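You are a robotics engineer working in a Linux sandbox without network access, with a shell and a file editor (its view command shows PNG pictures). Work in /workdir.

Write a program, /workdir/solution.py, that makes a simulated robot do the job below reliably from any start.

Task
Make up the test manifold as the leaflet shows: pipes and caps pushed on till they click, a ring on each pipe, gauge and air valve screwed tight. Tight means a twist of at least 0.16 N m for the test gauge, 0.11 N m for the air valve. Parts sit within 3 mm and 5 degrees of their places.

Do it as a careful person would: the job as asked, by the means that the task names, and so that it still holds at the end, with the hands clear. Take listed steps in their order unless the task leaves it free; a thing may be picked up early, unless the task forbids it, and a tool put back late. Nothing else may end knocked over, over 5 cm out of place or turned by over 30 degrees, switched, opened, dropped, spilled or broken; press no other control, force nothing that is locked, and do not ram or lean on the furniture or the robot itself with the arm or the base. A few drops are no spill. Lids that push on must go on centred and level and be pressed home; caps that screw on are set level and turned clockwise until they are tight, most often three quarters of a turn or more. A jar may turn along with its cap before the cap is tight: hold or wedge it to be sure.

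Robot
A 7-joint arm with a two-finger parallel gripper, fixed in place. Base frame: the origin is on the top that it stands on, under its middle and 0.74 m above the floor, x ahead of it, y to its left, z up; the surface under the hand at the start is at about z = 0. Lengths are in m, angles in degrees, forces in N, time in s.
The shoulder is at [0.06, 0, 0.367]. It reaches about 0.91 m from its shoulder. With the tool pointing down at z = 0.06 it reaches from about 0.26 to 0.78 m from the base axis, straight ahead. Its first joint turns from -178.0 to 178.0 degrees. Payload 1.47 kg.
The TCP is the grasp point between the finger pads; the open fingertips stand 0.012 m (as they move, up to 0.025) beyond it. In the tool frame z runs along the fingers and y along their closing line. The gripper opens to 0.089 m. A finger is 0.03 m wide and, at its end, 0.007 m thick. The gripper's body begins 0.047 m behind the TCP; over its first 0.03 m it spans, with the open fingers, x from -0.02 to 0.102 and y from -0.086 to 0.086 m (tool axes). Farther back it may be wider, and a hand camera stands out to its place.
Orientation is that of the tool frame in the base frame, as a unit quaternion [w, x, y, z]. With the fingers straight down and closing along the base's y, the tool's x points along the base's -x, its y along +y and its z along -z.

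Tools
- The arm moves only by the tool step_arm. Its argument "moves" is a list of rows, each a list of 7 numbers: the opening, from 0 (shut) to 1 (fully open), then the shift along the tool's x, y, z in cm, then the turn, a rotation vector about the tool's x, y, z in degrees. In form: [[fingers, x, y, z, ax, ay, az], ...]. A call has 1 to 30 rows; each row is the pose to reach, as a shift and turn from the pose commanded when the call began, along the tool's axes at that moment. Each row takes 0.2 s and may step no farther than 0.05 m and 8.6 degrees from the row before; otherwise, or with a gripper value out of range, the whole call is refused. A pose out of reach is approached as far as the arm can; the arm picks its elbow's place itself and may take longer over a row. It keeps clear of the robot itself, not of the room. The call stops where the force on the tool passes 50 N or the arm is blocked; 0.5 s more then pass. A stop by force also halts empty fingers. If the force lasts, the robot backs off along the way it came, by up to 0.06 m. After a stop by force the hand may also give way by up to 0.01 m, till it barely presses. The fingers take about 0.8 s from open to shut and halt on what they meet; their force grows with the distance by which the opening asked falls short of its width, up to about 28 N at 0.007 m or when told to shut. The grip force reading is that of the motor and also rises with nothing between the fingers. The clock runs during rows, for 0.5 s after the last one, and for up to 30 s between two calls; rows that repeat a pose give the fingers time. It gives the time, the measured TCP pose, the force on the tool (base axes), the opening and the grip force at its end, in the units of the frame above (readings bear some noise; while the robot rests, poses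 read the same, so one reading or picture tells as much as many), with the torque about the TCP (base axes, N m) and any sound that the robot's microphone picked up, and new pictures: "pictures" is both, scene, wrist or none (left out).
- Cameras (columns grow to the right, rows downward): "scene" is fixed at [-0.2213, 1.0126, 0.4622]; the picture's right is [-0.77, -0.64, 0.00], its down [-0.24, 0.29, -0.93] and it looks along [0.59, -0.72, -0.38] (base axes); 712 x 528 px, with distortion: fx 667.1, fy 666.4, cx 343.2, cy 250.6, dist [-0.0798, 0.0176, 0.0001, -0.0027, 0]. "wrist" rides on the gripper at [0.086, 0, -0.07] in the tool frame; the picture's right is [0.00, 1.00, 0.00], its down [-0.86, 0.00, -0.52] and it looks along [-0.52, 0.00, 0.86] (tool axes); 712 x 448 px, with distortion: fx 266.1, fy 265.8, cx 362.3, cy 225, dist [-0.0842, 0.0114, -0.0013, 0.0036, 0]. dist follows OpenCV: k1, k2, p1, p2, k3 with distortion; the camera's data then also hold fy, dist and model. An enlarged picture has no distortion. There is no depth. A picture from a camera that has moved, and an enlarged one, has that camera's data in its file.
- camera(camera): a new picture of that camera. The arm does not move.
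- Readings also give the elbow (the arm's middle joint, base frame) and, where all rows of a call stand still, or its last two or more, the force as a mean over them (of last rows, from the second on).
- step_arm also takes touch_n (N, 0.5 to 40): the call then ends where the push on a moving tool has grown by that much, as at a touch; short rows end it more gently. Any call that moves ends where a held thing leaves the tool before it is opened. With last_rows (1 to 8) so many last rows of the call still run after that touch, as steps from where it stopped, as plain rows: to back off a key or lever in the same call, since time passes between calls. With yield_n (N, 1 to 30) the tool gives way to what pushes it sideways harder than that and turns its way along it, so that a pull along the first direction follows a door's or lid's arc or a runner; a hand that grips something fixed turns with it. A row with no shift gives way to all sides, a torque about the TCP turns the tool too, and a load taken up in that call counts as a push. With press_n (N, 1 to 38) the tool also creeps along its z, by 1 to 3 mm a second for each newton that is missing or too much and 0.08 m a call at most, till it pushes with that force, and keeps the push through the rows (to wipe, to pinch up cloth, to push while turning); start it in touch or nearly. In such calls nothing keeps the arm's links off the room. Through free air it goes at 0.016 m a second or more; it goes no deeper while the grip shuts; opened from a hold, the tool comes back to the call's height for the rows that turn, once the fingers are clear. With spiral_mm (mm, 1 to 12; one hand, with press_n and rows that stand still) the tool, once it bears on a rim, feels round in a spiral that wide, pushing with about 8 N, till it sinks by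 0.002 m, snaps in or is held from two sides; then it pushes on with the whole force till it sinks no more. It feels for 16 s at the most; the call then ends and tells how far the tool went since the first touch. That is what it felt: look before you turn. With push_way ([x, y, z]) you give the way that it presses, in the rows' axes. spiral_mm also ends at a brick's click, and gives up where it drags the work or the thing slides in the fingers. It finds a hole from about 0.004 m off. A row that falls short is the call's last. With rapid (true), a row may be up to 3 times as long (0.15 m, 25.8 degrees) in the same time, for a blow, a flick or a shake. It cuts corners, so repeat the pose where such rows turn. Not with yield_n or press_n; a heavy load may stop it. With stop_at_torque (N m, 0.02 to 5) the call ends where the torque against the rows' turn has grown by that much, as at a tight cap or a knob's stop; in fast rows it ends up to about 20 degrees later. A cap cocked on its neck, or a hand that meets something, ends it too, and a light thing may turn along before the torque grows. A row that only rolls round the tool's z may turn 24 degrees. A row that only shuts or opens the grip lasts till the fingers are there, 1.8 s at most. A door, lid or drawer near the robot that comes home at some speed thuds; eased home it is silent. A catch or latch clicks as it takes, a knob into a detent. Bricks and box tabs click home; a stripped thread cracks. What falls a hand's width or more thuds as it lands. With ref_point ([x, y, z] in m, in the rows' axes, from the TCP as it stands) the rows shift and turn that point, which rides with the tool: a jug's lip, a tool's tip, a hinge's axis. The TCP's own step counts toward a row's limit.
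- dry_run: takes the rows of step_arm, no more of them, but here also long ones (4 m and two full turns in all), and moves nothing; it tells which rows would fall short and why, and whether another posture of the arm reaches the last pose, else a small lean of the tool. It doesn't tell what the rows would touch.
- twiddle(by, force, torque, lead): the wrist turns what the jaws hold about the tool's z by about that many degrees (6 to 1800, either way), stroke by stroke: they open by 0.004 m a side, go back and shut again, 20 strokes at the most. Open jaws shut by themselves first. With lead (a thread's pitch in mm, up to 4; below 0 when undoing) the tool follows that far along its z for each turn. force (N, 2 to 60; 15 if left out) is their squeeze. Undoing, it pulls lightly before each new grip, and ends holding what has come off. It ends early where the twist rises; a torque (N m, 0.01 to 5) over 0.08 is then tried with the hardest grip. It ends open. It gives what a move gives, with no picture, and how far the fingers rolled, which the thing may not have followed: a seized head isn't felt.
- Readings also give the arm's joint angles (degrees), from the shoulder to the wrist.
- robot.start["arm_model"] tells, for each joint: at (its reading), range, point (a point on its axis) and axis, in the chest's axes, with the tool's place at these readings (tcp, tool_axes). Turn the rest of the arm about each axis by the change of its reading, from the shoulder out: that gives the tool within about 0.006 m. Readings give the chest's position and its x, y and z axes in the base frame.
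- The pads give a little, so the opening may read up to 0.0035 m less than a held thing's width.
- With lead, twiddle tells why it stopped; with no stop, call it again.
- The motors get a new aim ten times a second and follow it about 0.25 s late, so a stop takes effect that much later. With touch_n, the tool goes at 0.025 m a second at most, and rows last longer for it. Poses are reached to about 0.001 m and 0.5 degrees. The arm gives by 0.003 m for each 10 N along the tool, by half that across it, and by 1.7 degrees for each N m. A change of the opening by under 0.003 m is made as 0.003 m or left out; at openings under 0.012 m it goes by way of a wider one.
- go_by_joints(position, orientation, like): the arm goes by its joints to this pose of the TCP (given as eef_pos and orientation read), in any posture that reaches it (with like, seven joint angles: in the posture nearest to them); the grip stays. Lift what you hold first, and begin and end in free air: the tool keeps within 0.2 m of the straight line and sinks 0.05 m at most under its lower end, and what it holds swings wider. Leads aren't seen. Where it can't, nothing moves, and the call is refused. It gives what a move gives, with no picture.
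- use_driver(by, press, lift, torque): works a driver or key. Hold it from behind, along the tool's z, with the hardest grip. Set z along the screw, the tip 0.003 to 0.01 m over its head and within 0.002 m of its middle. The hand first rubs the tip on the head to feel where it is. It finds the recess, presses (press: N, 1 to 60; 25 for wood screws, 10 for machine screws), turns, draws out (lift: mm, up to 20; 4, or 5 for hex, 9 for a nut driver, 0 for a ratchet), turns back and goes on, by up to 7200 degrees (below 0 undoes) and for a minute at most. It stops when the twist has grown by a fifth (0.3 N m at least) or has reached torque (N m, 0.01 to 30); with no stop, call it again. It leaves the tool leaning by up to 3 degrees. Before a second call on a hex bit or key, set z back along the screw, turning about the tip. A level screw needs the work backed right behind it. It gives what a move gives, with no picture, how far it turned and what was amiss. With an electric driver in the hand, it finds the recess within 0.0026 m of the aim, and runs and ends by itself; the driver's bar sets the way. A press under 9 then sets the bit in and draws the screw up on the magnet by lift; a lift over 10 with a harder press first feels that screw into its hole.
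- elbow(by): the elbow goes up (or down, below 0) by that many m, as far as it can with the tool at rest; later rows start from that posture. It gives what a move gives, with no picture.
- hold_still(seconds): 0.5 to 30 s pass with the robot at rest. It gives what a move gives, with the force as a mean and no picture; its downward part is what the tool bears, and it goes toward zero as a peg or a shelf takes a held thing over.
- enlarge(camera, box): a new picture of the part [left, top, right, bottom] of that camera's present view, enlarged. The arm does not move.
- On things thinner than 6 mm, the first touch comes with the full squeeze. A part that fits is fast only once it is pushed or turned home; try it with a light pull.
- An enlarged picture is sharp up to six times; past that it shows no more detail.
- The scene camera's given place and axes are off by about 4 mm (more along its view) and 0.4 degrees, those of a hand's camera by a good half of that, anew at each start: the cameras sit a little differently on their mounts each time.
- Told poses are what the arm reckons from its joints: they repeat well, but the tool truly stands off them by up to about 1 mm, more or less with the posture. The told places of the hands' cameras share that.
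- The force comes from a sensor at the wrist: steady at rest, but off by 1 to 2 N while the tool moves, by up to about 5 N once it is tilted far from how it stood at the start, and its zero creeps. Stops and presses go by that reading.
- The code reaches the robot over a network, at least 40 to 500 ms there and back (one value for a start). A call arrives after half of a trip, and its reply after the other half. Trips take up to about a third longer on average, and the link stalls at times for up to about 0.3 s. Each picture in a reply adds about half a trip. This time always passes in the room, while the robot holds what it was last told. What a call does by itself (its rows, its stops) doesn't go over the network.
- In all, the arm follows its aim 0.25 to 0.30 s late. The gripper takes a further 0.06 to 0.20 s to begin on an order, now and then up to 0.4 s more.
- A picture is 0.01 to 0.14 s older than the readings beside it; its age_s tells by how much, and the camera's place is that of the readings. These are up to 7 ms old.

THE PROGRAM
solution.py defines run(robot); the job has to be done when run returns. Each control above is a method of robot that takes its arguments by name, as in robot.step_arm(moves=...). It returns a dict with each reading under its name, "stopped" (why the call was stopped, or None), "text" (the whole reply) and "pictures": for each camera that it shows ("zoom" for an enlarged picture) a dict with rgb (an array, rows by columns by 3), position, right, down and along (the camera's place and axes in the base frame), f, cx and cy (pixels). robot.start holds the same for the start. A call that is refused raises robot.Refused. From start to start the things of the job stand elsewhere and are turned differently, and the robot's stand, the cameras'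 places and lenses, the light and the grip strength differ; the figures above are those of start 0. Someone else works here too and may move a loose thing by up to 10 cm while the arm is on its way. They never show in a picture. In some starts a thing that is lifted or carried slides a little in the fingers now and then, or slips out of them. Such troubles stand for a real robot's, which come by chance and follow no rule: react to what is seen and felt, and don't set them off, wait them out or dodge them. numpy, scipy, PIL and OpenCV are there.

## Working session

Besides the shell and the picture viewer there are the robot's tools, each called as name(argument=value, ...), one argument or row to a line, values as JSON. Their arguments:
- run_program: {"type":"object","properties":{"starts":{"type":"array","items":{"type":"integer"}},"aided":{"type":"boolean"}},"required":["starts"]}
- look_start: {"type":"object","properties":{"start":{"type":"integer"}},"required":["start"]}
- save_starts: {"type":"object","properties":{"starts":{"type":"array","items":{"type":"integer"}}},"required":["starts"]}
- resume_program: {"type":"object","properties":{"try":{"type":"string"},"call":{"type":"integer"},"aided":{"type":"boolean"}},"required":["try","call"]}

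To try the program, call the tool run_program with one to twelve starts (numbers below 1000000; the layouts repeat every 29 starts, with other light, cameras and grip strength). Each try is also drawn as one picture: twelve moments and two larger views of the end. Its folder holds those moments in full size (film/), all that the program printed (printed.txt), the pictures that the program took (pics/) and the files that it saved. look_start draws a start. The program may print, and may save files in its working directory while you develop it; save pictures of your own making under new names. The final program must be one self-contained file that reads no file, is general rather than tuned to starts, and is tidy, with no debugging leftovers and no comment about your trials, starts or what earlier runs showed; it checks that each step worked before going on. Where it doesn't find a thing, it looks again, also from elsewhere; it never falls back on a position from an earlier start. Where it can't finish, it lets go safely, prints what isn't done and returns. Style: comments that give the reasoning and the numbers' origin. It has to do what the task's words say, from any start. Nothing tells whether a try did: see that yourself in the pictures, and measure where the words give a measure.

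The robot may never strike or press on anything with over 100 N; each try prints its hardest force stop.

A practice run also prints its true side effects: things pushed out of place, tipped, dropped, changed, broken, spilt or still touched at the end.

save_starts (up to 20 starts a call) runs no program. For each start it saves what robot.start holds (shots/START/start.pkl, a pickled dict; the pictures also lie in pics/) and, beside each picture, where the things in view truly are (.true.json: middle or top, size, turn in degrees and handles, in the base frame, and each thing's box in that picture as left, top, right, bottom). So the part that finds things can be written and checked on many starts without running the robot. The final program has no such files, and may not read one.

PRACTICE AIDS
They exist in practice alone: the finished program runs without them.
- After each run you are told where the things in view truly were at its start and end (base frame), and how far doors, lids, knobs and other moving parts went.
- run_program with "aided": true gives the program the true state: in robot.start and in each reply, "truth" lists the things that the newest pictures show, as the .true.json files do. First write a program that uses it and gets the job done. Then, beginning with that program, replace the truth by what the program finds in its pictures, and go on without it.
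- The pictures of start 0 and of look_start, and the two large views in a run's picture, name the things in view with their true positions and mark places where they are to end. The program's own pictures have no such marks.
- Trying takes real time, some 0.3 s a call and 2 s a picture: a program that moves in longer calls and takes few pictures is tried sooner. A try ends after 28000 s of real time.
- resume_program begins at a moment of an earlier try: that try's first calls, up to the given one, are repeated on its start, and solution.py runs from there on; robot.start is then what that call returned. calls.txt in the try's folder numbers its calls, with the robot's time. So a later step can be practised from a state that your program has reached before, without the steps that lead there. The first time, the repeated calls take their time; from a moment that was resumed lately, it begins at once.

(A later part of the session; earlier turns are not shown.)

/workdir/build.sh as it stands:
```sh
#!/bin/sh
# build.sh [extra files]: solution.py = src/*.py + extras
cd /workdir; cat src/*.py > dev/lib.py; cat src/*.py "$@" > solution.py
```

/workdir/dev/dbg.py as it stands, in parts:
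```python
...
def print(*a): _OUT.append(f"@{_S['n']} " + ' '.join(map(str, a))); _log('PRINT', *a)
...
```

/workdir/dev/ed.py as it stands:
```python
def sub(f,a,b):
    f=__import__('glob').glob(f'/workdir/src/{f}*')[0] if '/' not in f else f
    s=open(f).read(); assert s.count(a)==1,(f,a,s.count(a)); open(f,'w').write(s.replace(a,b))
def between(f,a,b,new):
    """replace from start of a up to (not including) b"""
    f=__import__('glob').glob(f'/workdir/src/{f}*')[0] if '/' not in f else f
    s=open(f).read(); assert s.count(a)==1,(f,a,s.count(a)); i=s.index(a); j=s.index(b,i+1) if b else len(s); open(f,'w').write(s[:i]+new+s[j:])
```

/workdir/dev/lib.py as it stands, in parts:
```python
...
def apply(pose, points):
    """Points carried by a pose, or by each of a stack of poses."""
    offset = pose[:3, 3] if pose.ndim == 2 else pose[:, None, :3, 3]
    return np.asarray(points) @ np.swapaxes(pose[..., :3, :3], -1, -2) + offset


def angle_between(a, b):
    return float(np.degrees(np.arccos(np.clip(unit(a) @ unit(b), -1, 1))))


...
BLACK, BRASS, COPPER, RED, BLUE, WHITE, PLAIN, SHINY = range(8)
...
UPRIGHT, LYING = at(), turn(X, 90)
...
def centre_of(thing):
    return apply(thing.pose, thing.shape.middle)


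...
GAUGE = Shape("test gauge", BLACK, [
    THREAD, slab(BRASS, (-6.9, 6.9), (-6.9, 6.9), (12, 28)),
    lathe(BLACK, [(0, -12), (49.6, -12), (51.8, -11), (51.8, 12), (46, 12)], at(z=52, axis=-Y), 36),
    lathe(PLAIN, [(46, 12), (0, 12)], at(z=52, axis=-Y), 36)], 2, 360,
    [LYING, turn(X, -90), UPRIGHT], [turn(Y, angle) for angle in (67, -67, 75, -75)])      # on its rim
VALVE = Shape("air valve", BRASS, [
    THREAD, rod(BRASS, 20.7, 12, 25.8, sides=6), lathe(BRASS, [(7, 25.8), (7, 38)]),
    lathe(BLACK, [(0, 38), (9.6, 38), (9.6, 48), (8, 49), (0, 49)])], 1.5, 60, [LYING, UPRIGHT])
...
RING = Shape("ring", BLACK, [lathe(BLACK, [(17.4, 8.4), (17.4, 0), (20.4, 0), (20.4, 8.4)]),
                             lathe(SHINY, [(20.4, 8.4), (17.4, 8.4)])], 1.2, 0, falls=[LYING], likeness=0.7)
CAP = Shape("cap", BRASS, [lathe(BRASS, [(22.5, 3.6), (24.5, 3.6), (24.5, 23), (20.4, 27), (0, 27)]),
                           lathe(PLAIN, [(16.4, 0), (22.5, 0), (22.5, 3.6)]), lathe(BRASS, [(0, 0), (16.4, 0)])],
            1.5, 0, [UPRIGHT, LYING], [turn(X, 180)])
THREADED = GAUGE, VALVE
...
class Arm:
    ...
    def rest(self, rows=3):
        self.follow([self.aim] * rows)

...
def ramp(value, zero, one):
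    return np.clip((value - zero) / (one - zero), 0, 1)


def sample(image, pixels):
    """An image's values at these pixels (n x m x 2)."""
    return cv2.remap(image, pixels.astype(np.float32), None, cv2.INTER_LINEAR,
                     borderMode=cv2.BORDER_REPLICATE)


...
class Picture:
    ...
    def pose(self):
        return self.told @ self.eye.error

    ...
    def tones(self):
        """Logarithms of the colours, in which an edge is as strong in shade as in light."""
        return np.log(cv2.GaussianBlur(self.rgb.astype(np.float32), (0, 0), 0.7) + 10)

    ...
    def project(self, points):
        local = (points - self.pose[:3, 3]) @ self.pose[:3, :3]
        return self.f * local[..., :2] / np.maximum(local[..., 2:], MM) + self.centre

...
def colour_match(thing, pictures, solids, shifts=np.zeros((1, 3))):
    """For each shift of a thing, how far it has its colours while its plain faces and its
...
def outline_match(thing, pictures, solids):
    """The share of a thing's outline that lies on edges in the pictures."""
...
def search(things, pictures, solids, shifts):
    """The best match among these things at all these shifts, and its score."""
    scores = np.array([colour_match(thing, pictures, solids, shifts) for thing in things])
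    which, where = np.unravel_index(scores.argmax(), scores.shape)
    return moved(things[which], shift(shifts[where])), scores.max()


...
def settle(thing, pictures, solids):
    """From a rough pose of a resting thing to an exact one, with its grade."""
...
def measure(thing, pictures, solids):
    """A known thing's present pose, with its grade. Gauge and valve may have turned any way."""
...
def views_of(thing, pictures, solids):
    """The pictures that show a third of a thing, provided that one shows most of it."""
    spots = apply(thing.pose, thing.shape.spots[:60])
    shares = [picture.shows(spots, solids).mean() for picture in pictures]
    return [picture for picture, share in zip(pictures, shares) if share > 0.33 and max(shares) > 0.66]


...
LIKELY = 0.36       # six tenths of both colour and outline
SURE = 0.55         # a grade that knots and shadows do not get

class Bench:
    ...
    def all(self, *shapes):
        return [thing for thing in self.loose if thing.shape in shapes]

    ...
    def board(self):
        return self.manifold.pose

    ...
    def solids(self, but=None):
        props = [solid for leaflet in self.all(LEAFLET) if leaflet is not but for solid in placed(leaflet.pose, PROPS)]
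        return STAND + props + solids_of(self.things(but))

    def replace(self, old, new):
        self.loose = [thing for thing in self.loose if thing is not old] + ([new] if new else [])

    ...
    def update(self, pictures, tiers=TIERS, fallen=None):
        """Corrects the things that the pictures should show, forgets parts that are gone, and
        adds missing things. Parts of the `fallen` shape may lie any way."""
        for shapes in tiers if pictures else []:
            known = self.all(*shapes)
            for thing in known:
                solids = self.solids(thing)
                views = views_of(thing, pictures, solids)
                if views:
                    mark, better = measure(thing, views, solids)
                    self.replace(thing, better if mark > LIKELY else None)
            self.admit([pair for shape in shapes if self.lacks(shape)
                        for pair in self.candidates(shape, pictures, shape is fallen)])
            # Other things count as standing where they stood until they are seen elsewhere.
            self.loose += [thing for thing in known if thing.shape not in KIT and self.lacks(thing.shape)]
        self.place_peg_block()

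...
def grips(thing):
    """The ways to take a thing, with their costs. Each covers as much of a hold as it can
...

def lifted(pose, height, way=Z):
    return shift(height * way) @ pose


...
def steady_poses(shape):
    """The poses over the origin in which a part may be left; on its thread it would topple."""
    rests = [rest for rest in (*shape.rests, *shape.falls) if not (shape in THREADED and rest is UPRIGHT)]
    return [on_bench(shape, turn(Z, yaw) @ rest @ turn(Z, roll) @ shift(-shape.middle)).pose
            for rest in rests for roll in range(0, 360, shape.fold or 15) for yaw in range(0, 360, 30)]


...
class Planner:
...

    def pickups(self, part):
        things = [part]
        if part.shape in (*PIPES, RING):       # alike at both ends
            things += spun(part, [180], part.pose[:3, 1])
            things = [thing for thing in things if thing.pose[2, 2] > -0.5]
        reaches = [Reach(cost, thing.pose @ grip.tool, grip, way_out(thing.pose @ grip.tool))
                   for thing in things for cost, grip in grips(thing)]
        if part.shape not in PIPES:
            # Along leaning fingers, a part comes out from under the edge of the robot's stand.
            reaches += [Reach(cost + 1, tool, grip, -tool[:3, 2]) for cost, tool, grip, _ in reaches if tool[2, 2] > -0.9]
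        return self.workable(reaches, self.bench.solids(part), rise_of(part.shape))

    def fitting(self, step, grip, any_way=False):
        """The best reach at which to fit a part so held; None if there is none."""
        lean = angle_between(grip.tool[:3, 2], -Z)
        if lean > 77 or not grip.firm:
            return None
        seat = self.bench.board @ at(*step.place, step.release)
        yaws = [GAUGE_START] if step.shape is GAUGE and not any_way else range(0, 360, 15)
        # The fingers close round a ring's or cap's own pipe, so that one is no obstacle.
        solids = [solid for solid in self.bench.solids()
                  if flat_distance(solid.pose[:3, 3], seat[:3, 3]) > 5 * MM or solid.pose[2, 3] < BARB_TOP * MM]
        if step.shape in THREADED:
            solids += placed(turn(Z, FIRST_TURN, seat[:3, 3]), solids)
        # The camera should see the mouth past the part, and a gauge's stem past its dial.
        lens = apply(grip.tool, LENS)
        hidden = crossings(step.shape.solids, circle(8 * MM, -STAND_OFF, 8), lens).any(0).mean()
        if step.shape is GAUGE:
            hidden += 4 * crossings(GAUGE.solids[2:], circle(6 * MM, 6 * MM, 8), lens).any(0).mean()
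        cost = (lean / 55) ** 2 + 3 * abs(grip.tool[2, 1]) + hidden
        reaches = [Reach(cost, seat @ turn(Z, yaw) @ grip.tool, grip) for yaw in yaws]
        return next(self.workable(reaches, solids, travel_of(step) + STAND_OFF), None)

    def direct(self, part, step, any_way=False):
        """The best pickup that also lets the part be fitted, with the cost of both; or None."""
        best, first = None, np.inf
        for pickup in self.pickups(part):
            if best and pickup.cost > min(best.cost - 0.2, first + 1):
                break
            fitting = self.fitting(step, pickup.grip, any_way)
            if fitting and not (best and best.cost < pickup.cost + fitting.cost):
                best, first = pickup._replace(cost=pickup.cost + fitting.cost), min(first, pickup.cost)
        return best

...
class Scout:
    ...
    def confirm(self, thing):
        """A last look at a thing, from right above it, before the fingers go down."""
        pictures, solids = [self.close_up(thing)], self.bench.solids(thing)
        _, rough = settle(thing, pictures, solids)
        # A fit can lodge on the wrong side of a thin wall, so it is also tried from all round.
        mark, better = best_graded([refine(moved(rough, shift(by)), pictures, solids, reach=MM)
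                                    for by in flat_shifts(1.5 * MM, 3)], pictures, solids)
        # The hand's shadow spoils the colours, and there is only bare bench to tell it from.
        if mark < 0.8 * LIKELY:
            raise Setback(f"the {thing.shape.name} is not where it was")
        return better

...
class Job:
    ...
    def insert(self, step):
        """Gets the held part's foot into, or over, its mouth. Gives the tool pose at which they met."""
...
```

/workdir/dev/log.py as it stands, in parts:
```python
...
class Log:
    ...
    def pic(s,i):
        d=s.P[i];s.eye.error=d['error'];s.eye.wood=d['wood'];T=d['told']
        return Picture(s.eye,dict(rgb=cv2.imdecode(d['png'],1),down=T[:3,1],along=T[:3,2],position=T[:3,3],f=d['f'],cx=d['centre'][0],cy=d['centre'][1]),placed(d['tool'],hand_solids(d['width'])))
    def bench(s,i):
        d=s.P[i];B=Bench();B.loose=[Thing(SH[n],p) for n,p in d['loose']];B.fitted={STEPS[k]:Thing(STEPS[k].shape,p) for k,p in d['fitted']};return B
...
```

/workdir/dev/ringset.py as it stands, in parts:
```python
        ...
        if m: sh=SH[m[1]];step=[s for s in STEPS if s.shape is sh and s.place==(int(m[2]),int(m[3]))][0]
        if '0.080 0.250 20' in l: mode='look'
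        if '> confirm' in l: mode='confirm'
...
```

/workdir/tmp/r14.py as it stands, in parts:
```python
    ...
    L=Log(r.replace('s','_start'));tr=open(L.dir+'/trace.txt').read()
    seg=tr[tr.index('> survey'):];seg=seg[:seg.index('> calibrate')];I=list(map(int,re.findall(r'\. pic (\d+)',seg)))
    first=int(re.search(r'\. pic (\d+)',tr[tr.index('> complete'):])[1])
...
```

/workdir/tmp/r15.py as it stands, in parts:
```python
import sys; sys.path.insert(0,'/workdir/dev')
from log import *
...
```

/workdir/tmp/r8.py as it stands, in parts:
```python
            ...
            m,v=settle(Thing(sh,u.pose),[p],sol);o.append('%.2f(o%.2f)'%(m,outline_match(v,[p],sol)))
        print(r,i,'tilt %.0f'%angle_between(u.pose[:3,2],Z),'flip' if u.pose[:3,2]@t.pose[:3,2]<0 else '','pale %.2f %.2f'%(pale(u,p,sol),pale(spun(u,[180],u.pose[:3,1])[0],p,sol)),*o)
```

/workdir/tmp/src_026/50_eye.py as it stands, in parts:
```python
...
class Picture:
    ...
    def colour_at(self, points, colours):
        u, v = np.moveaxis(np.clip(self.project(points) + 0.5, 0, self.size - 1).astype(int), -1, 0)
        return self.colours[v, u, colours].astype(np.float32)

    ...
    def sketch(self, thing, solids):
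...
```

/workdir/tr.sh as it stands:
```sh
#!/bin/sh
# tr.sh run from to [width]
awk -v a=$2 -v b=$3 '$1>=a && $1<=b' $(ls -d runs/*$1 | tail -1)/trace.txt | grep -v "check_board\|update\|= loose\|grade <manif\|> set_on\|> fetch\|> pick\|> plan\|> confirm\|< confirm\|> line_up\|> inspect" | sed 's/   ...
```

View /workdir/tmp/a.png

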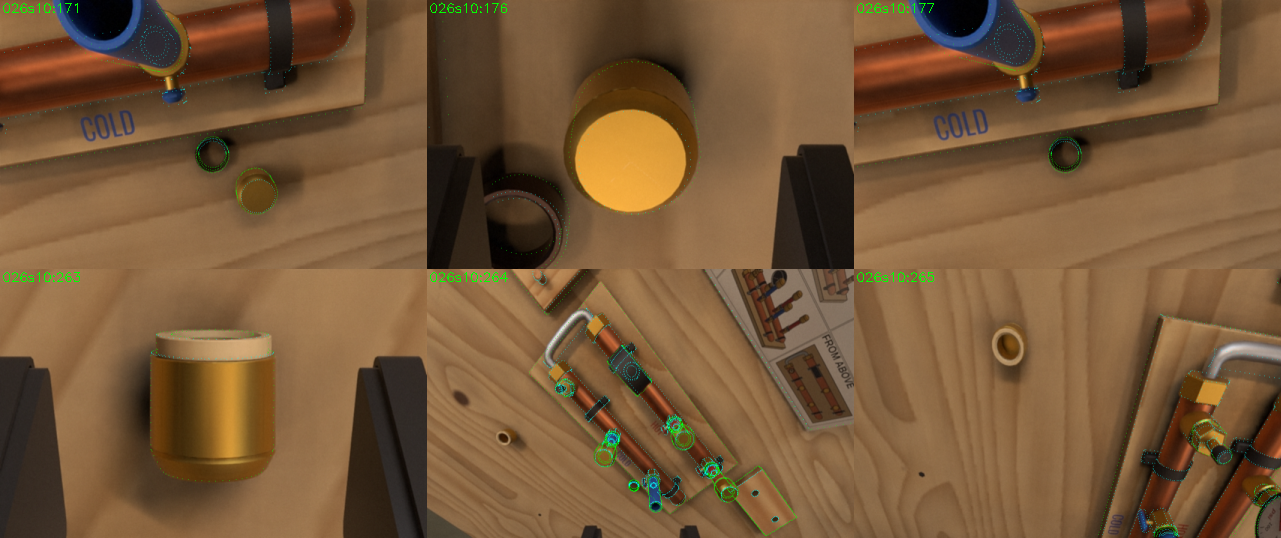

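```bash
cd /workdir && export OMP_NUM_THREADS=1 OPENBLAS_NUM_THREADS=1; cat src/50_eye.py;  grep -n "" runs/026_start10/trace.txt | awk '$2>=1368 && $2<=1392' | grep -v " \. \|> look \|> update" | sed 's/  */ /g' | cut -d' ' -f2,4- | cut -c1-220 | head -24
cat > tmp/r17.py <<'E'
import sys; sys.path.insert(0,'dev')
from log import *
np.set_printoptions(suppress=True,linewidth=200)
L=Log('026_start10')
for i,sh in ((171,RING),(177,RING),(182,RING),(269,CAP)):
    p=L.pic(i);B=L.bench(i)
    for t in B.all(sh):
        so=B.solids(t);m,b=measure(t,[p],so);sk=p.sketch(b,so)
        print(i,len(views_of(t,[p],so)),(centre_of(b)*1000).round(1),'grade %.2f col %.2f out %.2f'%(m,colour_match(b,[p],so)[0],outline_match(b,[p],so)),'on %.2f beside %.2f'%(p.colour_at(apply(b.pose,sk.spots[sk.colours==sh.colour])[None],sh.colour).mean(),p.colour_at(apply(b.pose,sk.beside)[None],sk.not_colours).mean()),len(sk.spots),len(sh.spots))
E
timeout 200 python tmp/r17.py
```

```text
# ---------------------------------------------------------------- the hand camera

def camera_pose(data):
    return pose_of(axes_from(data["down"], data["along"]), data["position"])


def ramp(value, zero, one):
    return np.clip((value - zero) / (one - zero), 0, 1)


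def sample(image, pixels):
    """An image's values at these pixels (n x m x 2)."""
    return cv2.remap(image, pixels.astype(np.float32), None, cv2.INTER_LINEAR,
                     borderMode=cv2.BORDER_REPLICATE)


# What shows of a thing in one picture, in the thing's own frame: points on its edges and
# their directions, which of them outline it, and spots on it and beside it, with colours.
Sketch = namedtuple("Sketch", "edges ways outline spots colours beside not_colours")


class Picture:
    """An enlarged picture, which has no distortion."""

    def __init__(self, eye, data, fingers):
        self.eye, self.fingers = eye, fingers
        self.rgb = np.asarray(data["rgb"])
        self.size = np.array(self.rgb.shape[1::-1])
        self.told = camera_pose(data)
        self.f, self.centre = data["f"], np.array([data["cx"], data["cy"]])

    @property
    def pose(self):
        return self.told @ self.eye.error

    @cached_property
    def tones(self):
        """Logarithms of the colours, in which an edge is as strong in shade as in light."""
        return np.log(cv2.GaussianBlur(self.rgb.astype(np.float32), (0, 0), 0.7) + 10)

    @cached_property
    def colours(self):
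        """How well each pixel fits each colour (0 to 1). Colours are judged against the
        bench's wood, which cancels the light; each ramp lies in the gap between two of them."""
        r, g, b = np.moveaxis(self.tones - self.eye.wood, 2, 0)
        redder, yellower = r - g, g - b
        brass = ramp(np.minimum(yellower, yellower - 2 * redder + 0.08), 0.12, 0.26)
        red = ramp(redder - np.maximum(yellower, 0), 0.42, 0.6)
        blue = ramp(redder + yellower, -0.55, -0.72)
        dark = ramp(r, -0.45, -0.72)
        copper = ramp(redder - yellower / 2, 0.08, 0.18) * ramp(yellower, 0, 0.08) * (1 - red)
        grey = ramp(redder + yellower, -0.15, -0.25) * ramp(redder - yellower, -0.02, 0.04)
        white = grey * (1 - blue) * (1 - dark)
        black = dark * (1 - brass) * (1 - red) * (1 - blue)
        return np.dstack([black, brass, copper, red, blue, white]).astype(np.float16)

    def colour_at(self, points, colours):
        u, v = np.moveaxis(np.clip(self.project(points) + 0.5, 0, self.size - 1).astype(int), -1, 0)
        return self.colours[v, u, colours].astype(np.float32)

    def project(self, points):
        local = (points - self.pose[:3, 3]) @ self.pose[:3, :3]
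        return self.f * local[..., :2] / np.maximum(local[..., 2:], MM) + self.centre

    def on_level(self, pixels, z):
        """Where the pixels' rays meet a level plane."""
        rays = np.c_[(pixels - self.centre) / self.f, np.ones(len(pixels))] @ self.pose[:3, :3].T
        return self.pose[:3, 3] + rays * (z - self.pose[2, 3]) / np.minimum(rays[:, 2:], -0.01)

    def shows(self, points, solids):
        inside = (np.abs(self.project(points) - self.size / 2) < self.size / 2 - 3).all(1)
        return inside & ~crossings(solids + self.fingers, points, self.pose[:3, 3]).any(0)

    def patches(self, shape, solids):
        """The pixels amid patches of a shape's colour and width that the solids don't
        account for, the clearest first."""
        distance = np.linalg.norm(self.on_level(self.size[None] / 2, 0.01) - self.pose[:3, 3])
        step = max(1, int(shape.width * self.f / distance / 8))       # so a patch is 8 cells wide
        columns, rows = self.size // step
        cells = self.colours[:rows * step, :columns * step, shape.colour].astype(np.float32)
        cells = cells.reshape(rows, step, columns, step).mean((1, 3))
        v, u = np.nonzero(cells > 0.05)
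        below = self.on_level((np.c_[u, v] + 0.5) * step, 0)
        cells[v, u] *= ~crossings(solids + self.fingers, below, self.pose[:3, 3], 2.5 * MM).any(0)
        peaks = cv2.GaussianBlur(cells, (0, 0), 3) - cv2.GaussianBlur(cells, (0, 0), 8)
        v, u = np.nonzero((peaks == cv2.dilate(peaks, np.ones((7, 7)))) & (peaks > 0.1))
        return (np.c_[u, v][np.argsort(-peaks[v, u])] + 0.5) * step

    def sketch(self, thing, solids):
        shape, pose = thing
        camera = apply(inverse(pose), self.pose[:3, 3])

        def past_other_pieces(points, pieces):
            hidden = crossings(shape.solids, points, camera)
            hidden[pieces, np.arange(len(points))] = False
            return ~hidden.any(0)

        def in_sight(chosen, points, pieces):
            chosen = np.flatnonzero(chosen)
            return chosen[past_other_pieces(points[chosen], pieces[chosen])
                          & self.shows(apply(pose, points[chosen]), solids)]

        sight = unit(camera - shape.edge_points)
        facing = ((shape.edge_sides * sight).sum(2) > 0).sum(0)
        edges = in_sight((facing == 1) | (facing == 2) & shape.edge_sharp,
                         shape.edge_points, shape.edge_labels[:, 0])
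        outward = unit(np.cross(shape.edge_ways[edges], sight[edges]))
        outward *= np.sign((outward * shape.edge_sides[:, edges].sum(0)).sum(1))[:, None]
        beside = shape.edge_points[edges] + 1.5 * shape.spacing * outward
        outline = past_other_pieces(2 * beside - camera, shape.edge_labels[edges, 0]) & (facing[edges] == 1)
        colours = np.where(shape.edge_labels[edges, 1] == SHINY, shape.colour, shape.edge_labels[edges, 1])
        telling = outline & (colours != PLAIN)
        # Faces seen at a glance are a pixel or two wide, so they count only if there are no others.
        square = (shape.spot_normals * unit(camera - shape.spots)).sum(1)
        spots = in_sight(square > np.clip(np.percentile(square, 80) / 2, 0, 0.3), shape.spots, shape.spot_labels[:, 0])
        return Sketch(shape.edge_points[edges], shape.edge_ways[edges], outline, shape.spots[spots],
                      shape.spot_labels[spots, 1], beside[telling], colours[telling])


class Eye:
    """The hand camera."""

    SIGHT = 13      # the middle of the view beside the fingers is this far off the tool's z

    def __init__(self, robot, arm):
        self.robot, self.arm = robot, arm
        data = robot.start["pictures"]["wrist"]
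        self.mount = inverse(arm.pose) @ camera_pose(data)
        self.error = np.eye(4)          # from the told mount to the true one
        self.size = np.array(data["rgb"].shape[1::-1])
        # The hand starts over the bench, so most of its first picture above the fingers is wood.
        ahead = np.float32(data["rgb"][:self.size[1] * 3 // 5, self.size[0] // 5:-self.size[0] // 5])
        self.wood = np.log(np.median(ahead, axis=(0, 1)) + 10)
        self.lens = np.array([[data["f"], 0, data["cx"]], [0, data["fy"], data["cy"]], [0, 0, 1]])
        self.distortion = np.array(data["dist"], float)

    def stance(self, point, azimuth, slant, distance):
        """The tool pose that sees the point, facing the azimuth at `slant` from straight down."""
        axes = leaning(azimuth, slant - self.SIGHT)
        return pose_of(axes, point - leaning(azimuth, slant)[:, 2] * distance - axes @ self.mount[:3, 3])

    def shoot(self, points):
        """An enlarged picture that takes in these points, as far as the camera sees them."""
        local = apply(inverse(self.arm.pose @ self.mount), points)
        local[:, :2] = np.clip(local[:, :2] / np.maximum(local[:, 2:], MM), -1.5, 1.5)
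        local[:, 2] = 1
        pixels = cv2.projectPoints(local, np.zeros(3), np.zeros(3), self.lens, self.distortion)[0][:, 0]
        low, high = np.clip(pixels.min(0), 0, self.size), np.clip(pixels.max(0), 0, self.size)
        # Enlarging keeps the picture's shape, and adds no detail past six times.
        half = self.size * np.clip(((high - low) / self.size).max(), 1 / 6, 1) / 2
        middle = np.clip((low + high) / 2, half, self.size - half)
        box = np.r_[middle - half, middle + half].round().astype(int).tolist()
        data = self.robot.enlarge(camera="wrist", box=box)["pictures"]["zoom"]
        return Picture(self, data, placed(self.arm.pose, hand_solids(self.arm.width)))


171 1 [251.5 239.4   4.2] grade 0.30 col 0.28 out 0.75 on 1.00 beside 0.72 154 406
177 1 [251.7 238.9   4.2] grade 0.32 col 0.29 out 0.79 on 1.00 beside 0.72 154 406
182 1 [253.5 240.    4.2] grade 0.53 col 0.39 out 0.95 on 0.93 beside 0.53 135 406
269 1 [155.8 457.1  13.5] grade 0.59 col 0.69 out 0.86 on 0.74 beside 0.00 228 632
```

```bash
cd /workdir && export OMP_NUM_THREADS=1 OPENBLAS_NUM_THREADS=1; for r in runs/023_* runs/025_* runs/026_*; do [ -f $r/trace.txt ] && grep -A4 "> confirm <ring" $r/trace.txt | grep "grade <ring" | awk '{print $NF}'; done | sort -n | tr '\n' ' '; echo; ./tr.sh 026_start10 1368 1392 200 | grep -v "^[0-9]* \. \|> look " | head; 
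cat > tmp/r17.py <<'E'
import sys; sys.path.insert(0,'dev')
from log import *
np.set_printoptions(suppress=True,linewidth=200,precision=2)
for run,ids in (('026_start10',(171,182,132,120,121,3,4)),('023_start50',None),('023_start53',None)):
  L=Log(run)
  if ids is None: ids=[i for i in range(len(L.P)) if i%9==0]
  for i in ids:
    p=L.pic(i);B=L.bench(max(i,13))
    for t in B.all(RING)[:2]:
        so=B.solids(t)
        if not views_of(t,[p],so): continue
        m,b=measure(t,[p],so);sk=p.sketch(b,so)
        def v(P):
            r,g,bl=(sample(p.tones,p.project(apply(b.pose,P))[None])[0]-p.eye.wood).T
            return 'r',np.percentile(r,[20,50,80]),'r-b',np.percentile(r-bl,[20,50,80])
        print(i,'g %.2f'%m,'d %.2f'%np.linalg.norm(p.pose[:3,3]-centre_of(b)),*v(sk.spots[sk.colours==BLACK]),'| beside',*v(sk.beside))
E
timeout 300 python tmp/r17.py
```

```text
0.38 0.45 0.50 0.53 0.55 0.55 0.58 0.59 0.59 0.59 0.59 0.60 0.60 0.61 0.62 0.62 0.62 0.63 0.64 0.65 0.66 0.67 0.67 0.67 0.67 0.68 0.68 0.68 0.68 0.68 0.69 0.70 0.70 0.70 0.70 0.70 0.71 0.71 0.72 0.72 0.74 0.74 0.74 0.75 0.75 0.75 0.75 0.75 0.76 0.76 0.76 0.76 0.76 0.76 0.77 0.77 0.77 0.77 0.77 0.78 0.78 0.78 0.78 0.78 0.79 0.79 0.80 0.80 0.80 0.80 0.81 0.82 0.82 0.82 0.83 0.83 0.83 0.83 0.83 0.84 0.84 0.84 0.84 0.85 0.85 0.86 0.87 0.87 0.88 0.92 
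2659.9 4r [0.41 0.2 0. ] [212.5 377.7 224.8] F [-0.8 -0.3 0.9] Tz -0.08 w 36.4 HEARD thud 
2659.9 set_on D
2659.9 cap: D
2659.9 regroup [cap (70, -40)]
2659.9 clear_hand cap
2660.9 2r [ 0.41 -0.82 -0. ] [212.2 376.9 234.9] F [-0.9 -0.1 1.1] Tz -0.08 w 36.4 
2660.9 find_board
2660.9 sees_board [346.9 319.4 0. ] 0.250 0.450
2660.9 look [346.9 319.4 0. ] 0.250 0.450
2663.9 J[ 44 -12 3 124 1 66 -1] [344.9 316.4 369. ] F [-0.5 -0.1 1.1] Tz -0.01 w 36.4 
171 g 0.30 d 0.25 r [-1.51 -1.36 -1.22] r-b [-0.03  0.02  0.06] | beside r [-1.32 -0.83 -0.41] r-b [-0.06 -0.01  0.03]
182 g 0.53 d 0.48 r [-1.09 -0.94 -0.72] r-b [0.01 0.06 0.13] | beside r [-0.88 -0.63 -0.27] r-b [-0.05 -0.    0.04]
132 g 0.47 d 0.25 r [-1.65 -1.47 -1.17] r-b [-0.13  0.    0.1 ] | beside r [-1.62 -0.69 -0.34] r-b [-0.08 -0.03  0.03]
120 g 0.84 d 0.25 r [-1.1  -0.9  -0.74] r-b [-0.1   0.    0.05] | beside r [-0.66 -0.35 -0.14] r-b [-0.05 -0.01  0.03]
121 g 0.84 d 0.18 r [-1.24 -1.02 -0.88] r-b [0.05 0.11 0.2 ] | beside r [-0.78 -0.21 -0.1 ] r-b [-0.03  0.01  0.06]
0 g 0.66 d 0.60 r [-1.26 -0.94 -0.59] r-b [0.09 0.21 0.37] | beside r [-0.74 -0.35 -0.03] r-b [0.01 0.07 0.12]
9 g 0.78 d 0.38 r [-1.81 -1.55 -1.28] r-b [0.12 0.25 0.34] | beside r [-1.44 -0.44 -0.08] r-b [-0.05 -0.01  0.15]
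27 g 0.79 d 0.30 r [-1.27 -1.15 -0.98] r-b [0.02 0.1  0.18] | beside r [-0.83 -0.34 -0.2 ] r-b [-0.03  0.01  0.07]
63 g 0.65 d 0.34 r [-1.38 -1.06 -0.76] r-b [-0.01  0.07  0.17] | beside r [-0.84 -0.46 -0.08] r-b [-0.09 -0.05  0.01]
81 g 0.71 d 0.40 r [-1.61 -1.44 -1.26] r-b [0.13 0.23 0.3 ] | beside r [-1.37 -0.41 -0.17] r-b [-0.03  0.02  0.16]
90 g 0.86 d 0.37 r [-1.4  -1.24 -1.01] r-b [0.12 0.23 0.36] | beside r [-1.13 -0.35 -0.08] r-b [-0.04  0.01  0.14]
108 g 0.70 d 0.25 r [-1.11 -0.94 -0.72] r-b [-0.11 -0.03  0.04] | beside r [-0.75 -0.44 -0.19] r-b [-0.09 -0.06  0.03]
0 g 0.29 d 0.76 r [-0.98 -0.6  -0.26] r-b [-0.09  0.02  0.16] | beside r [-0.74 -0.27  0.07] r-b [-0.06 -0.03  0.1 ]
0 g 0.38 d 0.77 r [-1.13 -0.78 -0.41] r-b [-0.03  0.07  0.17] | beside r [-0.96 -0.54 -0.11] r-b [-0.03  0.02  0.12]
18 g 0.79 d 0.48 r [-1.62 -1.41 -1.13] r-b [0.12 0.26 0.39] | beside r [-1.46 -0.24 -0.01] r-b [-0.09 -0.06  0.32]
18 g 0.82 d 0.51 r [-1.85 -1.46 -1.24] r-b [0.01 0.18 0.29] | beside r [-1.57 -0.39 -0.24] r-b [-0.08 -0.02  0.22]
27 g 0.80 d 0.42 r [-1.7  -1.46 -1.2 ] r-b [0.16 0.27 0.37] | beside r [-1.41 -0.21  0.1 ] r-b [-0.04 -0.02  0.28]
63 g 0.60 d 0.17 r [-1.64 -1.49 -1.25] r-b [0.11 0.24 0.29] | beside r [-1.47 -0.61 -0.19] r-b [-0.03 -0.01  0.13]
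81 g 0.95 d 0.25 r [-1.25 -1.08 -0.94] r-b [0.06 0.14 0.23] | beside r [-0.96 -0.3   0.01] r-b [-0.05 -0.02  0.1 ]
81 g 0.70 d 0.27 r [-1.55 -1.33 -1.16] r-b [0.03 0.12 0.28] | beside r [-1.51 -0.27 -0.13] r-b [-0.03  0.    0.14]
```

```bash
cd /workdir && export OMP_NUM_THREADS=1 OPENBLAS_NUM_THREADS=1; cat > tmp/r18.py <<'E'
"""grades of known parts in close pictures, with and without a per-picture shade level"""
import sys; sys.path.insert(0,'/workdir/dev')
from log import *
np.set_printoptions(suppress=True,linewidth=200,precision=2)
import re
for run in sys.argv[1:]:
  L=Log(run.replace('s','_start'));T=open(L.dir+'/trace.txt').read().split('\n');ids=[];want=False
  for l in T:
    if '> look' in l: want='0.080 0.250' in l
    if '> confirm' in l: want=True
    if (m:=re.search(r'\. pic (\d+)',l)):
        if want: ids.append(int(m[1]))
        want=False
  for i in ids:
    p=L.pic(i);B=L.bench(i);lv=np.percentile(p.tones[::8,::8,0]-p.eye.wood[0],[50,70])
    q=L.pic(i);q.__dict__['tones']=p.tones-np.float32(np.clip(lv[0],-.35,0))
    for t in B.all(RING,GAUGE,VALVE):
        so=B.solids(t)
        if not views_of(t,[p],so): continue
        m,b=settle(t,[p],so);m2,b2=settle(t,[q],so)
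        print(run,i,t.shape.name[:5].strip(),'%.2f %.2f'%(m,m2),lv,(centre_of(t)[:2]*1000).round(),flush=True)
E
cat two.sh; timeout 560 ./two.sh /workdir/tmp/r18.py 026s10 023s48 023s49 023s50 023s51 023s52 023s53 023s57 026s6 026s8 > tmp/r18.txt 2>&1; wc -l tmp/r18.txt; awk '$4<0.5 || $5<0.5' tmp/r18.txt | head -60;  awk '{n[$3]++; a[$3]+=$4; b[$3]+=$5} END{for(k in n) print k,n[k],a[k]/n[k],b[k]/n[k]}' tmp/r18.txt
```

```text
#!/bin/bash
# two.sh script args...: runs script on half of the args in each of two processes
export OMP_NUM_THREADS=1 OPENBLAS_NUM_THREADS=1; s=$1; shift; a=("$@"); h=$(( (${#a[@]}+1)/2 ))
timeout ${T:-560} python $s "${a[@]:0:$h}" > tmp/a.txt 2>&1 & timeout ${T:-560} python $s "${a[@]:$h}" > tmp/b.txt 2>&1; wait; cat tmp/a.txt tmp/b.txt
287 tmp/r18.txt
026s10 132 ring 0.47 0.50 [-0.04  0.03] [251. 381.]
026s10 148 ring 0.44 0.50 [-0.07 -0.  ] [251. 381.]
026s10 150 ring 0.45 0.54 [-0.1  -0.03] [250. 381.]
026s10 171 ring 0.30 0.50 [-0.17 -0.07] [253. 239.]
026s10 177 ring 0.32 0.50 [-0.14 -0.05] [252. 239.]
026s10 193 ring 0.32 0.47 [-0.14 -0.06] [252. 239.]
026s10 213 ring 0.35 0.47 [-0.11 -0.01] [252. 239.]
026s10 239 ring 0.29 0.31 [-0.02  0.02] [252. 239.]
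023s50 12 test 0.47 0.63 [-0.45 -0.21] [358.  60.]
023s50 31 test 0.45 0.51 [-0.13 -0.05] [377. 443.]
023s53 76 ring 0.44 0.52 [-0.16 -0.13] [ 233. -173.]
023s53 76 ring 0.52 0.49 [-0.16 -0.13] [282. -82.]
023s53 86 ring 0.40 0.44 [-0.07 -0.02] [282. -82.]
023s53 87 ring 0.38 0.43 [-0.29 -0.23] [282. -82.]
023s57 27 ring 0.46 0.46 [0.   0.07] [160. 463.]
026s6 66 air v 0.04 0.04 [-0.02  0.01] [ 130. -312.]
026s8 18 test 0.43 0.47 [-0.12 -0.04] [281. -94.]
026s8 19 test 0.39 0.51 [-0.26 -0.15] [281. -95.]
026s8 37 test 0.41 0.60 [-0.39 -0.21] [282. -91.]
026s8 245 ring 0.35 0.35 [0.03 0.07] [591. 122.]
026s8 257 ring 0.33 0.42 [-0.07  0.  ] [591. 123.]
026s8 277 ring 0.44 0.44 [0.   0.08] [591. 122.]
air 42 0 0.744048
ring 199 0.707085 0.758794
test 46 0.736087 0.791304
```

```bash
cd /workdir && export OMP_NUM_THREADS=1 OPENBLAS_NUM_THREADS=1; PYTHONPATH=dev python - <<'E'
from ed import *
sub('50','''        dark = ramp(r, -0.45, -0.72)
''','''        dark = ramp(r - np.clip(np.median(r), -0.25, 0), -0.45, -0.72)      # a whole picture may lie in shade
''')
sub('60','''SURE = 0.55 ''','''STILL_THERE = 0.27  # a known thing need only be told from bare bench, which gets under 0.1
SURE = 0.55 ''')
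sub('60','better if mark > LIKELY else None','better if mark > STILL_THERE else None')
sub('80','''        # The hand's shadow spoils the colours, and there is only bare bench to tell it from.
        if mark < 0.8 * LIKELY:''','''        if mark < STILL_THERE:''')
E
./build.sh dev/dbg.py; cat dev/det.py; ./two.sh dev/det.py 023s48 023s49 023s50 023s51 023s52 023s53 023s54 023s55 023s56 023s57 026s6 026s8 026s10 025s0 025s1 025s2 025s4 021s13 021s14 021s15 021s17 018s12 | cut -c1-250
```

```text
"""det.py run...: redo the survey detection and the close looks on logged pictures, compare with truth"""
from log import *
import time,re,collections
def truth(P):
    T=[]
    for p in P: T+=[t for t in p['truth'] or [] if 'centre' in t]
    return true_things(T)
for r in sys.argv[1:]:
    L=Log(r.replace('s','_start'));tr=open(L.dir+'/trace.txt').read()
    seg=tr[tr.index('> survey'):];seg=seg[:seg.index('> calibrate')];I=list(map(int,re.findall(r'\. pic (\d+)',seg)))
    first=int(re.search(r'\. pic (\d+)',tr[tr.index('> complete'):])[1])
    pics=[L.pic(i) for i in I];L.pic(first);B=L.bench(first);B.loose=B.all(MANIFOLD);TH=truth(L.P[:first]);C=[];oc=B.candidates
    def cand(s,p,f): x=oc(s,p,f);C.extend(x);return x
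    B.candidates=cand;t0=time.time();B.update(pics,TIERS[1:]);txt=[]
    near=lambda t,T:min([np.linalg.norm(t.pose[:3,3]-o.pose[:3,3]) for o in T if o.shape is t.shape]+[1])*1000
    for t in B.loose:
        sc=([m for m,x in C if x is t]+[1])[0];d=near(t,TH)
        if t.shape in(TAPE,SPOOL,PEG_BLOCK): d=0
        if sc<.5 and t.shape is not LEAFLET or d>(12 if t.shape is LEAFLET else 4): txt.append(f"{t.shape.name[:7]} {sc:.2f}"+(f" OFF{d:.0f}" if d>4 else ''))
    miss=[(o.shape.name,centre_of(o).round(2).tolist()) for o in TH if near(o,B.loose)>15]
    W=[(round(float(m),2),x.shape.name) for m,x in C if x.shape in KIT and min([flat_distance(centre_of(x),centre_of(o)) for o in TH if o.shape is x.shape]+[1])>.03]
    print(r,f'{time.time()-t0:.0f}s',len(B.loose),txt,'MISS',miss,'WRONG',sorted(W)[::-1][:3],flush=True)
023s48 24s 20 [] MISS [] WRONG [(0.31, 'cap'), (0.31, 'cap'), (0.23, 'air valve')]
023s49 28s 20 [] MISS [] WRONG [(0.32, 'cap'), (0.26, 'cap'), (0.17, 'air valve')]
023s50 24s 20 [] MISS [] WRONG [(0.37, 'cap'), (0.27, 'air valve'), (0.25, 'air valve')]
023s51 18s 20 [] MISS [] WRONG [(0.25, 'air valve'), (0.22, 'cap'), (0.22, 'cap')]
023s52 62s 20 ['gauge b 0.40'] MISS [] WRONG [(0.24, 'air valve'), (0.23, 'cap'), (0.23, 'air valve')]
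023s53 47s 20 [] MISS [] WRONG [(0.27, 'cap'), (0.27, 'cap'), (0.27, 'cap')]
023s54 27s 20 ['gauge b 0.49'] MISS [] WRONG [(0.22, 'cap'), (0.21, 'cap'), (0.2, 'cap')]
023s55 25s 20 [] MISS [] WRONG [(0.31, 'cap'), (0.28, 'cap'), (0.28, 'cap')]
023s56 38s 19 ['gauge b 0.49'] MISS [('cap', [0.15, 0.02, 0.01])] WRONG [(0.31, 'air valve'), (0.31, 'air valve'), (0.27, 'air valve')]
023s57 84s 20 ['cap 0.44 OFF18', 'gauge b 0.42'] MISS [('cap', [0.13, 0.24, 0.01])] WRONG [(0.34, 'air valve'), (0.32, 'air valve'), (0.26, 'cap')]
026s6 25s 18 [] MISS [('test gauge', [0.21, -0.44, 0.01])] WRONG [(0.38, 'test gauge'), (0.35, 'test gauge'), (0.33, 'test gauge')]
026s8 21s 20 [] MISS [] WRONG [(0.25, 'air valve'), (0.24, 'cap'), (0.23, 'air valve')]
026s10 53s 20 [] MISS [] WRONG [(0.25, 'cap'), (0.24, 'cap'), (0.24, 'cap')]
025s0 18s 20 [] MISS [] WRONG [(0.33, 'cap'), (0.24, 'air valve'), (0.23, 'cap')]
025s1 44s 20 ['test ga 0.59 OFF99'] MISS [('test gauge', [0.35, -0.48, 0.01])] WRONG [(0.31, 'cap'), (0.28, 'cap'), (0.27, 'air valve')]
025s2 27s 20 [] MISS [] WRONG [(0.3, 'cap'), (0.24, 'air valve'), (0.23, 'test gauge')]
025s4 46s 20 ['gauge b 0.48'] MISS [] WRONG [(0.3, 'air valve'), (0.26, 'cap'), (0.26, 'cap')]
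021s13 23s 19 [] MISS [('ring', [0.11, 0.37, 0.0])] WRONG [(0.27, 'cap'), (0.27, 'air valve'), (0.25, 'air valve')]
021s14 29s 20 ['cap 0.48'] MISS [] WRONG [(0.25, 'test gauge'), (0.22, 'cap'), (0.21, 'cap')]
021s15 60s 20 ['test ga 0.50', 'gauge b 0.46'] MISS [] WRONG [(0.27, 'cap'), (0.26, 'cap'), (0.25, 'cap')]
021s17 65s 20 [] MISS [] WRONG [(0.27, 'cap'), (0.27, 'cap'), (0.26, 'cap')]
018s12 35s 19 [] MISS [] WRONG [(0.34, 'cap'), (0.33, 'cap'), (0.3, 'cap')]
```

```bash
cd /workdir && grep -n "" runs/026_start10/trace.txt | sed 's/^[0-9]*://' | awk '$1>=1368 && $1<=1392' | grep -v " \. \|> look \|> update" | sed 's/  */ /g' | cut -c1-220 | tail -14;  grep -n "" runs/026_start8/trace.txt | sed 's/^[0-9]*://' | awk '($1>=1990 && $1<=2026) || ($1>=2244 && $1<=2273)' | grep "= loose\|plan\|make_room\|PRINT" | sed 's/  */ /g; s/peg.*spoo//' | cut -c1-220 | tail -32
```

```text
1388 2688.6 < look_round None cpu16
1388 2688.6 < regroup None cpu16
1388 2688.6 > fetch [cap (70, -40)]
1391 2707.2 = loose peg [402 566] leaf[640 326] tape[639 771] spoo[650 -99] gaug[420 40] mani[347 320] cap[156 457]
1391 2707.2 > plan <cap [155.8 457.1 27. ] tilt180.0 yaw0.0> [cap (70, -40)]
1391 2707.2 < plan (None None) cpu1476
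1391 2707.2 > make_room cap
1391 2707.2 ! make_room no cap is found that the hand can take
1391 2707.2 ! fetch no cap is found that the hand can take
1391 2707.2 PRINT cap: no cap is found that the hand can take
1391 2707.2 > regroup [cap (70, -40)]
1391 2707.2 > clear_hand cap
1392 2738.7 > find_board
1392 2738.7 > sees_board [347.1 320.1 0. ] 0.250 0.450
1990 3274.7 PRINT ring: D
1994 3279.9 = loose leaf[ 648 -195] spoo[ 355 -494] tape[963 128] cap[ 177 -107] cap[250 -83] gaug[ 291 -233] cap[ 456 -162] peg [641 184] cap[313 178] mani[443 10]
2006 3295.9 = loose leaf[ 648 -195] spoo[ 355 -494] tape[963 128] cap[ 177 -107] cap[250 -83] gaug[ 291 -233] cap[ 456 -162] peg [641 184] mani[443 10] cap[313 178] ring[591 123] ring[461 114]
2009 3329.1 = loose leaf[ 648 -195] spoo[ 355 -494] tape[963 128] cap[ 177 -107] cap[250 -83] gaug[ 291 -233] cap[ 456 -162] peg [641 184] mani[443 10] cap[313 178] ring[461 114]
2022 3347.1 = loose leaf[ 648 -195] spoo[ 355 -494] tape[963 128] cap[ 177 -107] cap[250 -83] gaug[ 291 -233] cap[ 456 -162] peg [641 184] mani[443 10] cap[313 178] ring[461 114] ring[591 122]
2025 3380.3 = loose leaf[ 648 -195] spoo[ 355 -494] tape[963 128] cap[ 177 -107] cap[250 -83] gaug[ 291 -233] cap[ 456 -162] peg [641 184] mani[443 10] cap[313 178] ring[461 114] ring[591 122]
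2025 3380.3 > plan <ring [464. 111.2 28.2] tilt90.0 yaw-138.1> [ring (-20, -40)]
2025 3380.3 < plan (None None) cpu6
2025 3380.3 > make_room ring
2025 3380.3 ! make_room no ring is found that the hand can take
2025 3380.3 PRINT ring: no ring is found that the hand can take
2244 3795.2 PRINT cap: D
2248 3800.9 = loose leaf[ 648 -195] spoo[ 355 -494] tape[963 128] peg [641 184] ring[591 122] gaug[ 291 -233] ring[461 115] cap[ 293 -156] mani[443 10]
2263 3823.0 = loose leaf[ 648 -195] spoo[ 355 -494] tape[963 128] peg [641 184] ring[591 122] gaug[ 291 -233] cap[ 293 -156] mani[443 10] cap[130 45] ring[460 112]
2266 3843.4 = loose leaf[ 648 -195] spoo[ 355 -494] tape[963 128] peg [641 184] ring[591 122] gaug[ 291 -233] mani[443 10] cap[130 45] ring[460 112] cap[ 293 -156]
2266 3843.4 > plan <cap [ 306.7 -158. 12.3] tilt90.0 yaw-98.8> [cap (-20, -40)]
2266 3843.4 < plan (None None) cpu2
2272 3853.9 = loose leaf[ 648 -195] spoo[ 355 -494] tape[963 128] peg [641 184] ring[591 122] gaug[ 291 -233] mani[443 10] ring[460 112] cap[ 293 -156] cap[128 45]
2272 3853.9 > plan <cap [139.1 53. 12.2] tilt90.0 yaw-54.2> [cap (-20, -40)]
2272 3853.9 < plan (None None) cpu1
2272 3853.9 > make_room cap
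2272 3853.9 ! make_room no cap is found that the hand can take
2272 3853.9 PRINT cap: no cap is found that the hand can take
```

```bash
cd /workdir && export OMP_NUM_THREADS=1 OPENBLAS_NUM_THREADS=1; PYTHONPATH=dev python - <<'E'
from ed import *
sub('70','''    """The poses over the origin in which a part may be left; on its thread it would topple."""
    rests = [rest for rest in (*shape.rests, *shape.falls) if not (shape in THREADED and rest is UPRIGHT)]
''','''    """The poses over the origin in which a part may be left. On its thread it would topple,
    and upside down it is of no use."""
    rests = [rest for rest in (*shape.rests, *shape.falls)
             if rest[2, 2] > -0.5 and not (shape in THREADED and rest is UPRIGHT)]
''')
sub('70','''def lifted(pose''','''def serves_to_fit(grip):
    """A hand that lies flatter than this would meet the board."""
    return grip.firm and angle_between(grip.tool[:3, 2], -Z) < 77


def lifted(pose''')
sub('70','''    def pickups(self, part):''','''    def pickups(self, part, to_fit=False):''')
sub('70','''for cost, grip in grips(thing)]''','''for cost, grip in grips(thing) if serves_to_fit(grip) or not to_fit]''')
sub('70','''        lean = angle_between(grip.tool[:3, 2], -Z)
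        if lean > 77 or not grip.firm:
''','''        if not serves_to_fit(grip):
''')
sub('70','''cost = (lean / 55) ** 2 +''','''cost = (angle_between(grip.tool[:3, 2], -Z) / 55) ** 2 +''')
sub('70','''        for pickup in self.pickups(part):
            if best''','''        for pickup in self.pickups(part, to_fit=True):
            if best''')
E
./build.sh dev/dbg.py; cd dev; time timeout 500 python pl.py 026s10:270:13 2>&1 | tail -4; grep -n "pic " ../runs/026_start8/trace.txt | awk '$2==2266'; grep "= loose" ../runs/026_start6/trace.txt | head -4 | cut -c1-330;  grep "= loose" ../runs/025_start1/trace.txt | sed -n 3,4p | cut -c1-330
```

```text
026s10:270:13 cost 1.63 True [159. 445.  28.] [-0.22  0.84 -0.5 ] 105 [ 51.  52.   2. 144. -46. -69. -14.] 0.8 gaps [44. 36.] [36.] [44.]
  straight [44. 44. 44. 44. 44. 40. 30.  9. -4.  2. 19. 36.]
  route 3
   4    6.0    = loose mani[438 -57]
  20   32.3  = loose mani[439 -57] red [561 196] red [634 168] blue[604 221] blue[590 144] peg [597 182]
  35   57.2  = loose mani[439 -57] red [560 197] red [633 169] blue[604 221] blue[590 145] tape[962  56] cap[ 267 -181] cap[ 420 -251] cap[ 199 -142] air [ 534 -180] cap[ 455 -217] ring[375  65] ring[295 105] ring[468 295] ring[446 192] gaug[ 290 -305] peg [597 183]
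  86  152.4   = loose mani[439 -57] leaf[ 668 -245] red [560 197] red [634 169] blue[604 221] blue[590 144] tape[963  56] test[ 209 -439] spoo[ 354 -566] cap[ 267 -180] cap[ 420 -251] cap[ 198 -142] air [ 534 -180] cap[ 455 -218] ring[375  65] ring[294 105] ring[467 295] ring[446 192] gaug[ 290 -305] peg [597 183]
  39   63.7  = loose mani[ 370 -349] leaf[ 322 -636] red [ 603 -260] red [ 645 -325] blue[ 652 -266] blue[ 595 -319] spoo[ -50 -648] tape[ 820 -639] test[ 340 -454] cap[ -28 -215] cap[ 140 -302] air [ 215 -153] cap[ 401 -177] cap[  10 -619] ring[ 452 -462] ring[ 645 -402] ring[ 455 -167] ring[ 640 -537] gaug[  90 -419] peg [ 624
  42   97.1   = loose mani[ 370 -349] leaf[ 322 -636] red [ 603 -260] red [ 645 -325] blue[ 652 -266] blue[ 595 -319] spoo[ -50 -648] tape[ 820 -639] cap[ -28 -215] cap[ 140 -302] air [ 215 -153] cap[ 401 -177] cap[  10 -619] ring[ 645 -402] ring[ 455 -167] ring[ 640 -537] gaug[  90 -419] test[ 349 -477] ring[ 452 -462] peg [ 62
real	0m19.807s
user	0m19.376s
sys	0m0.256s
```

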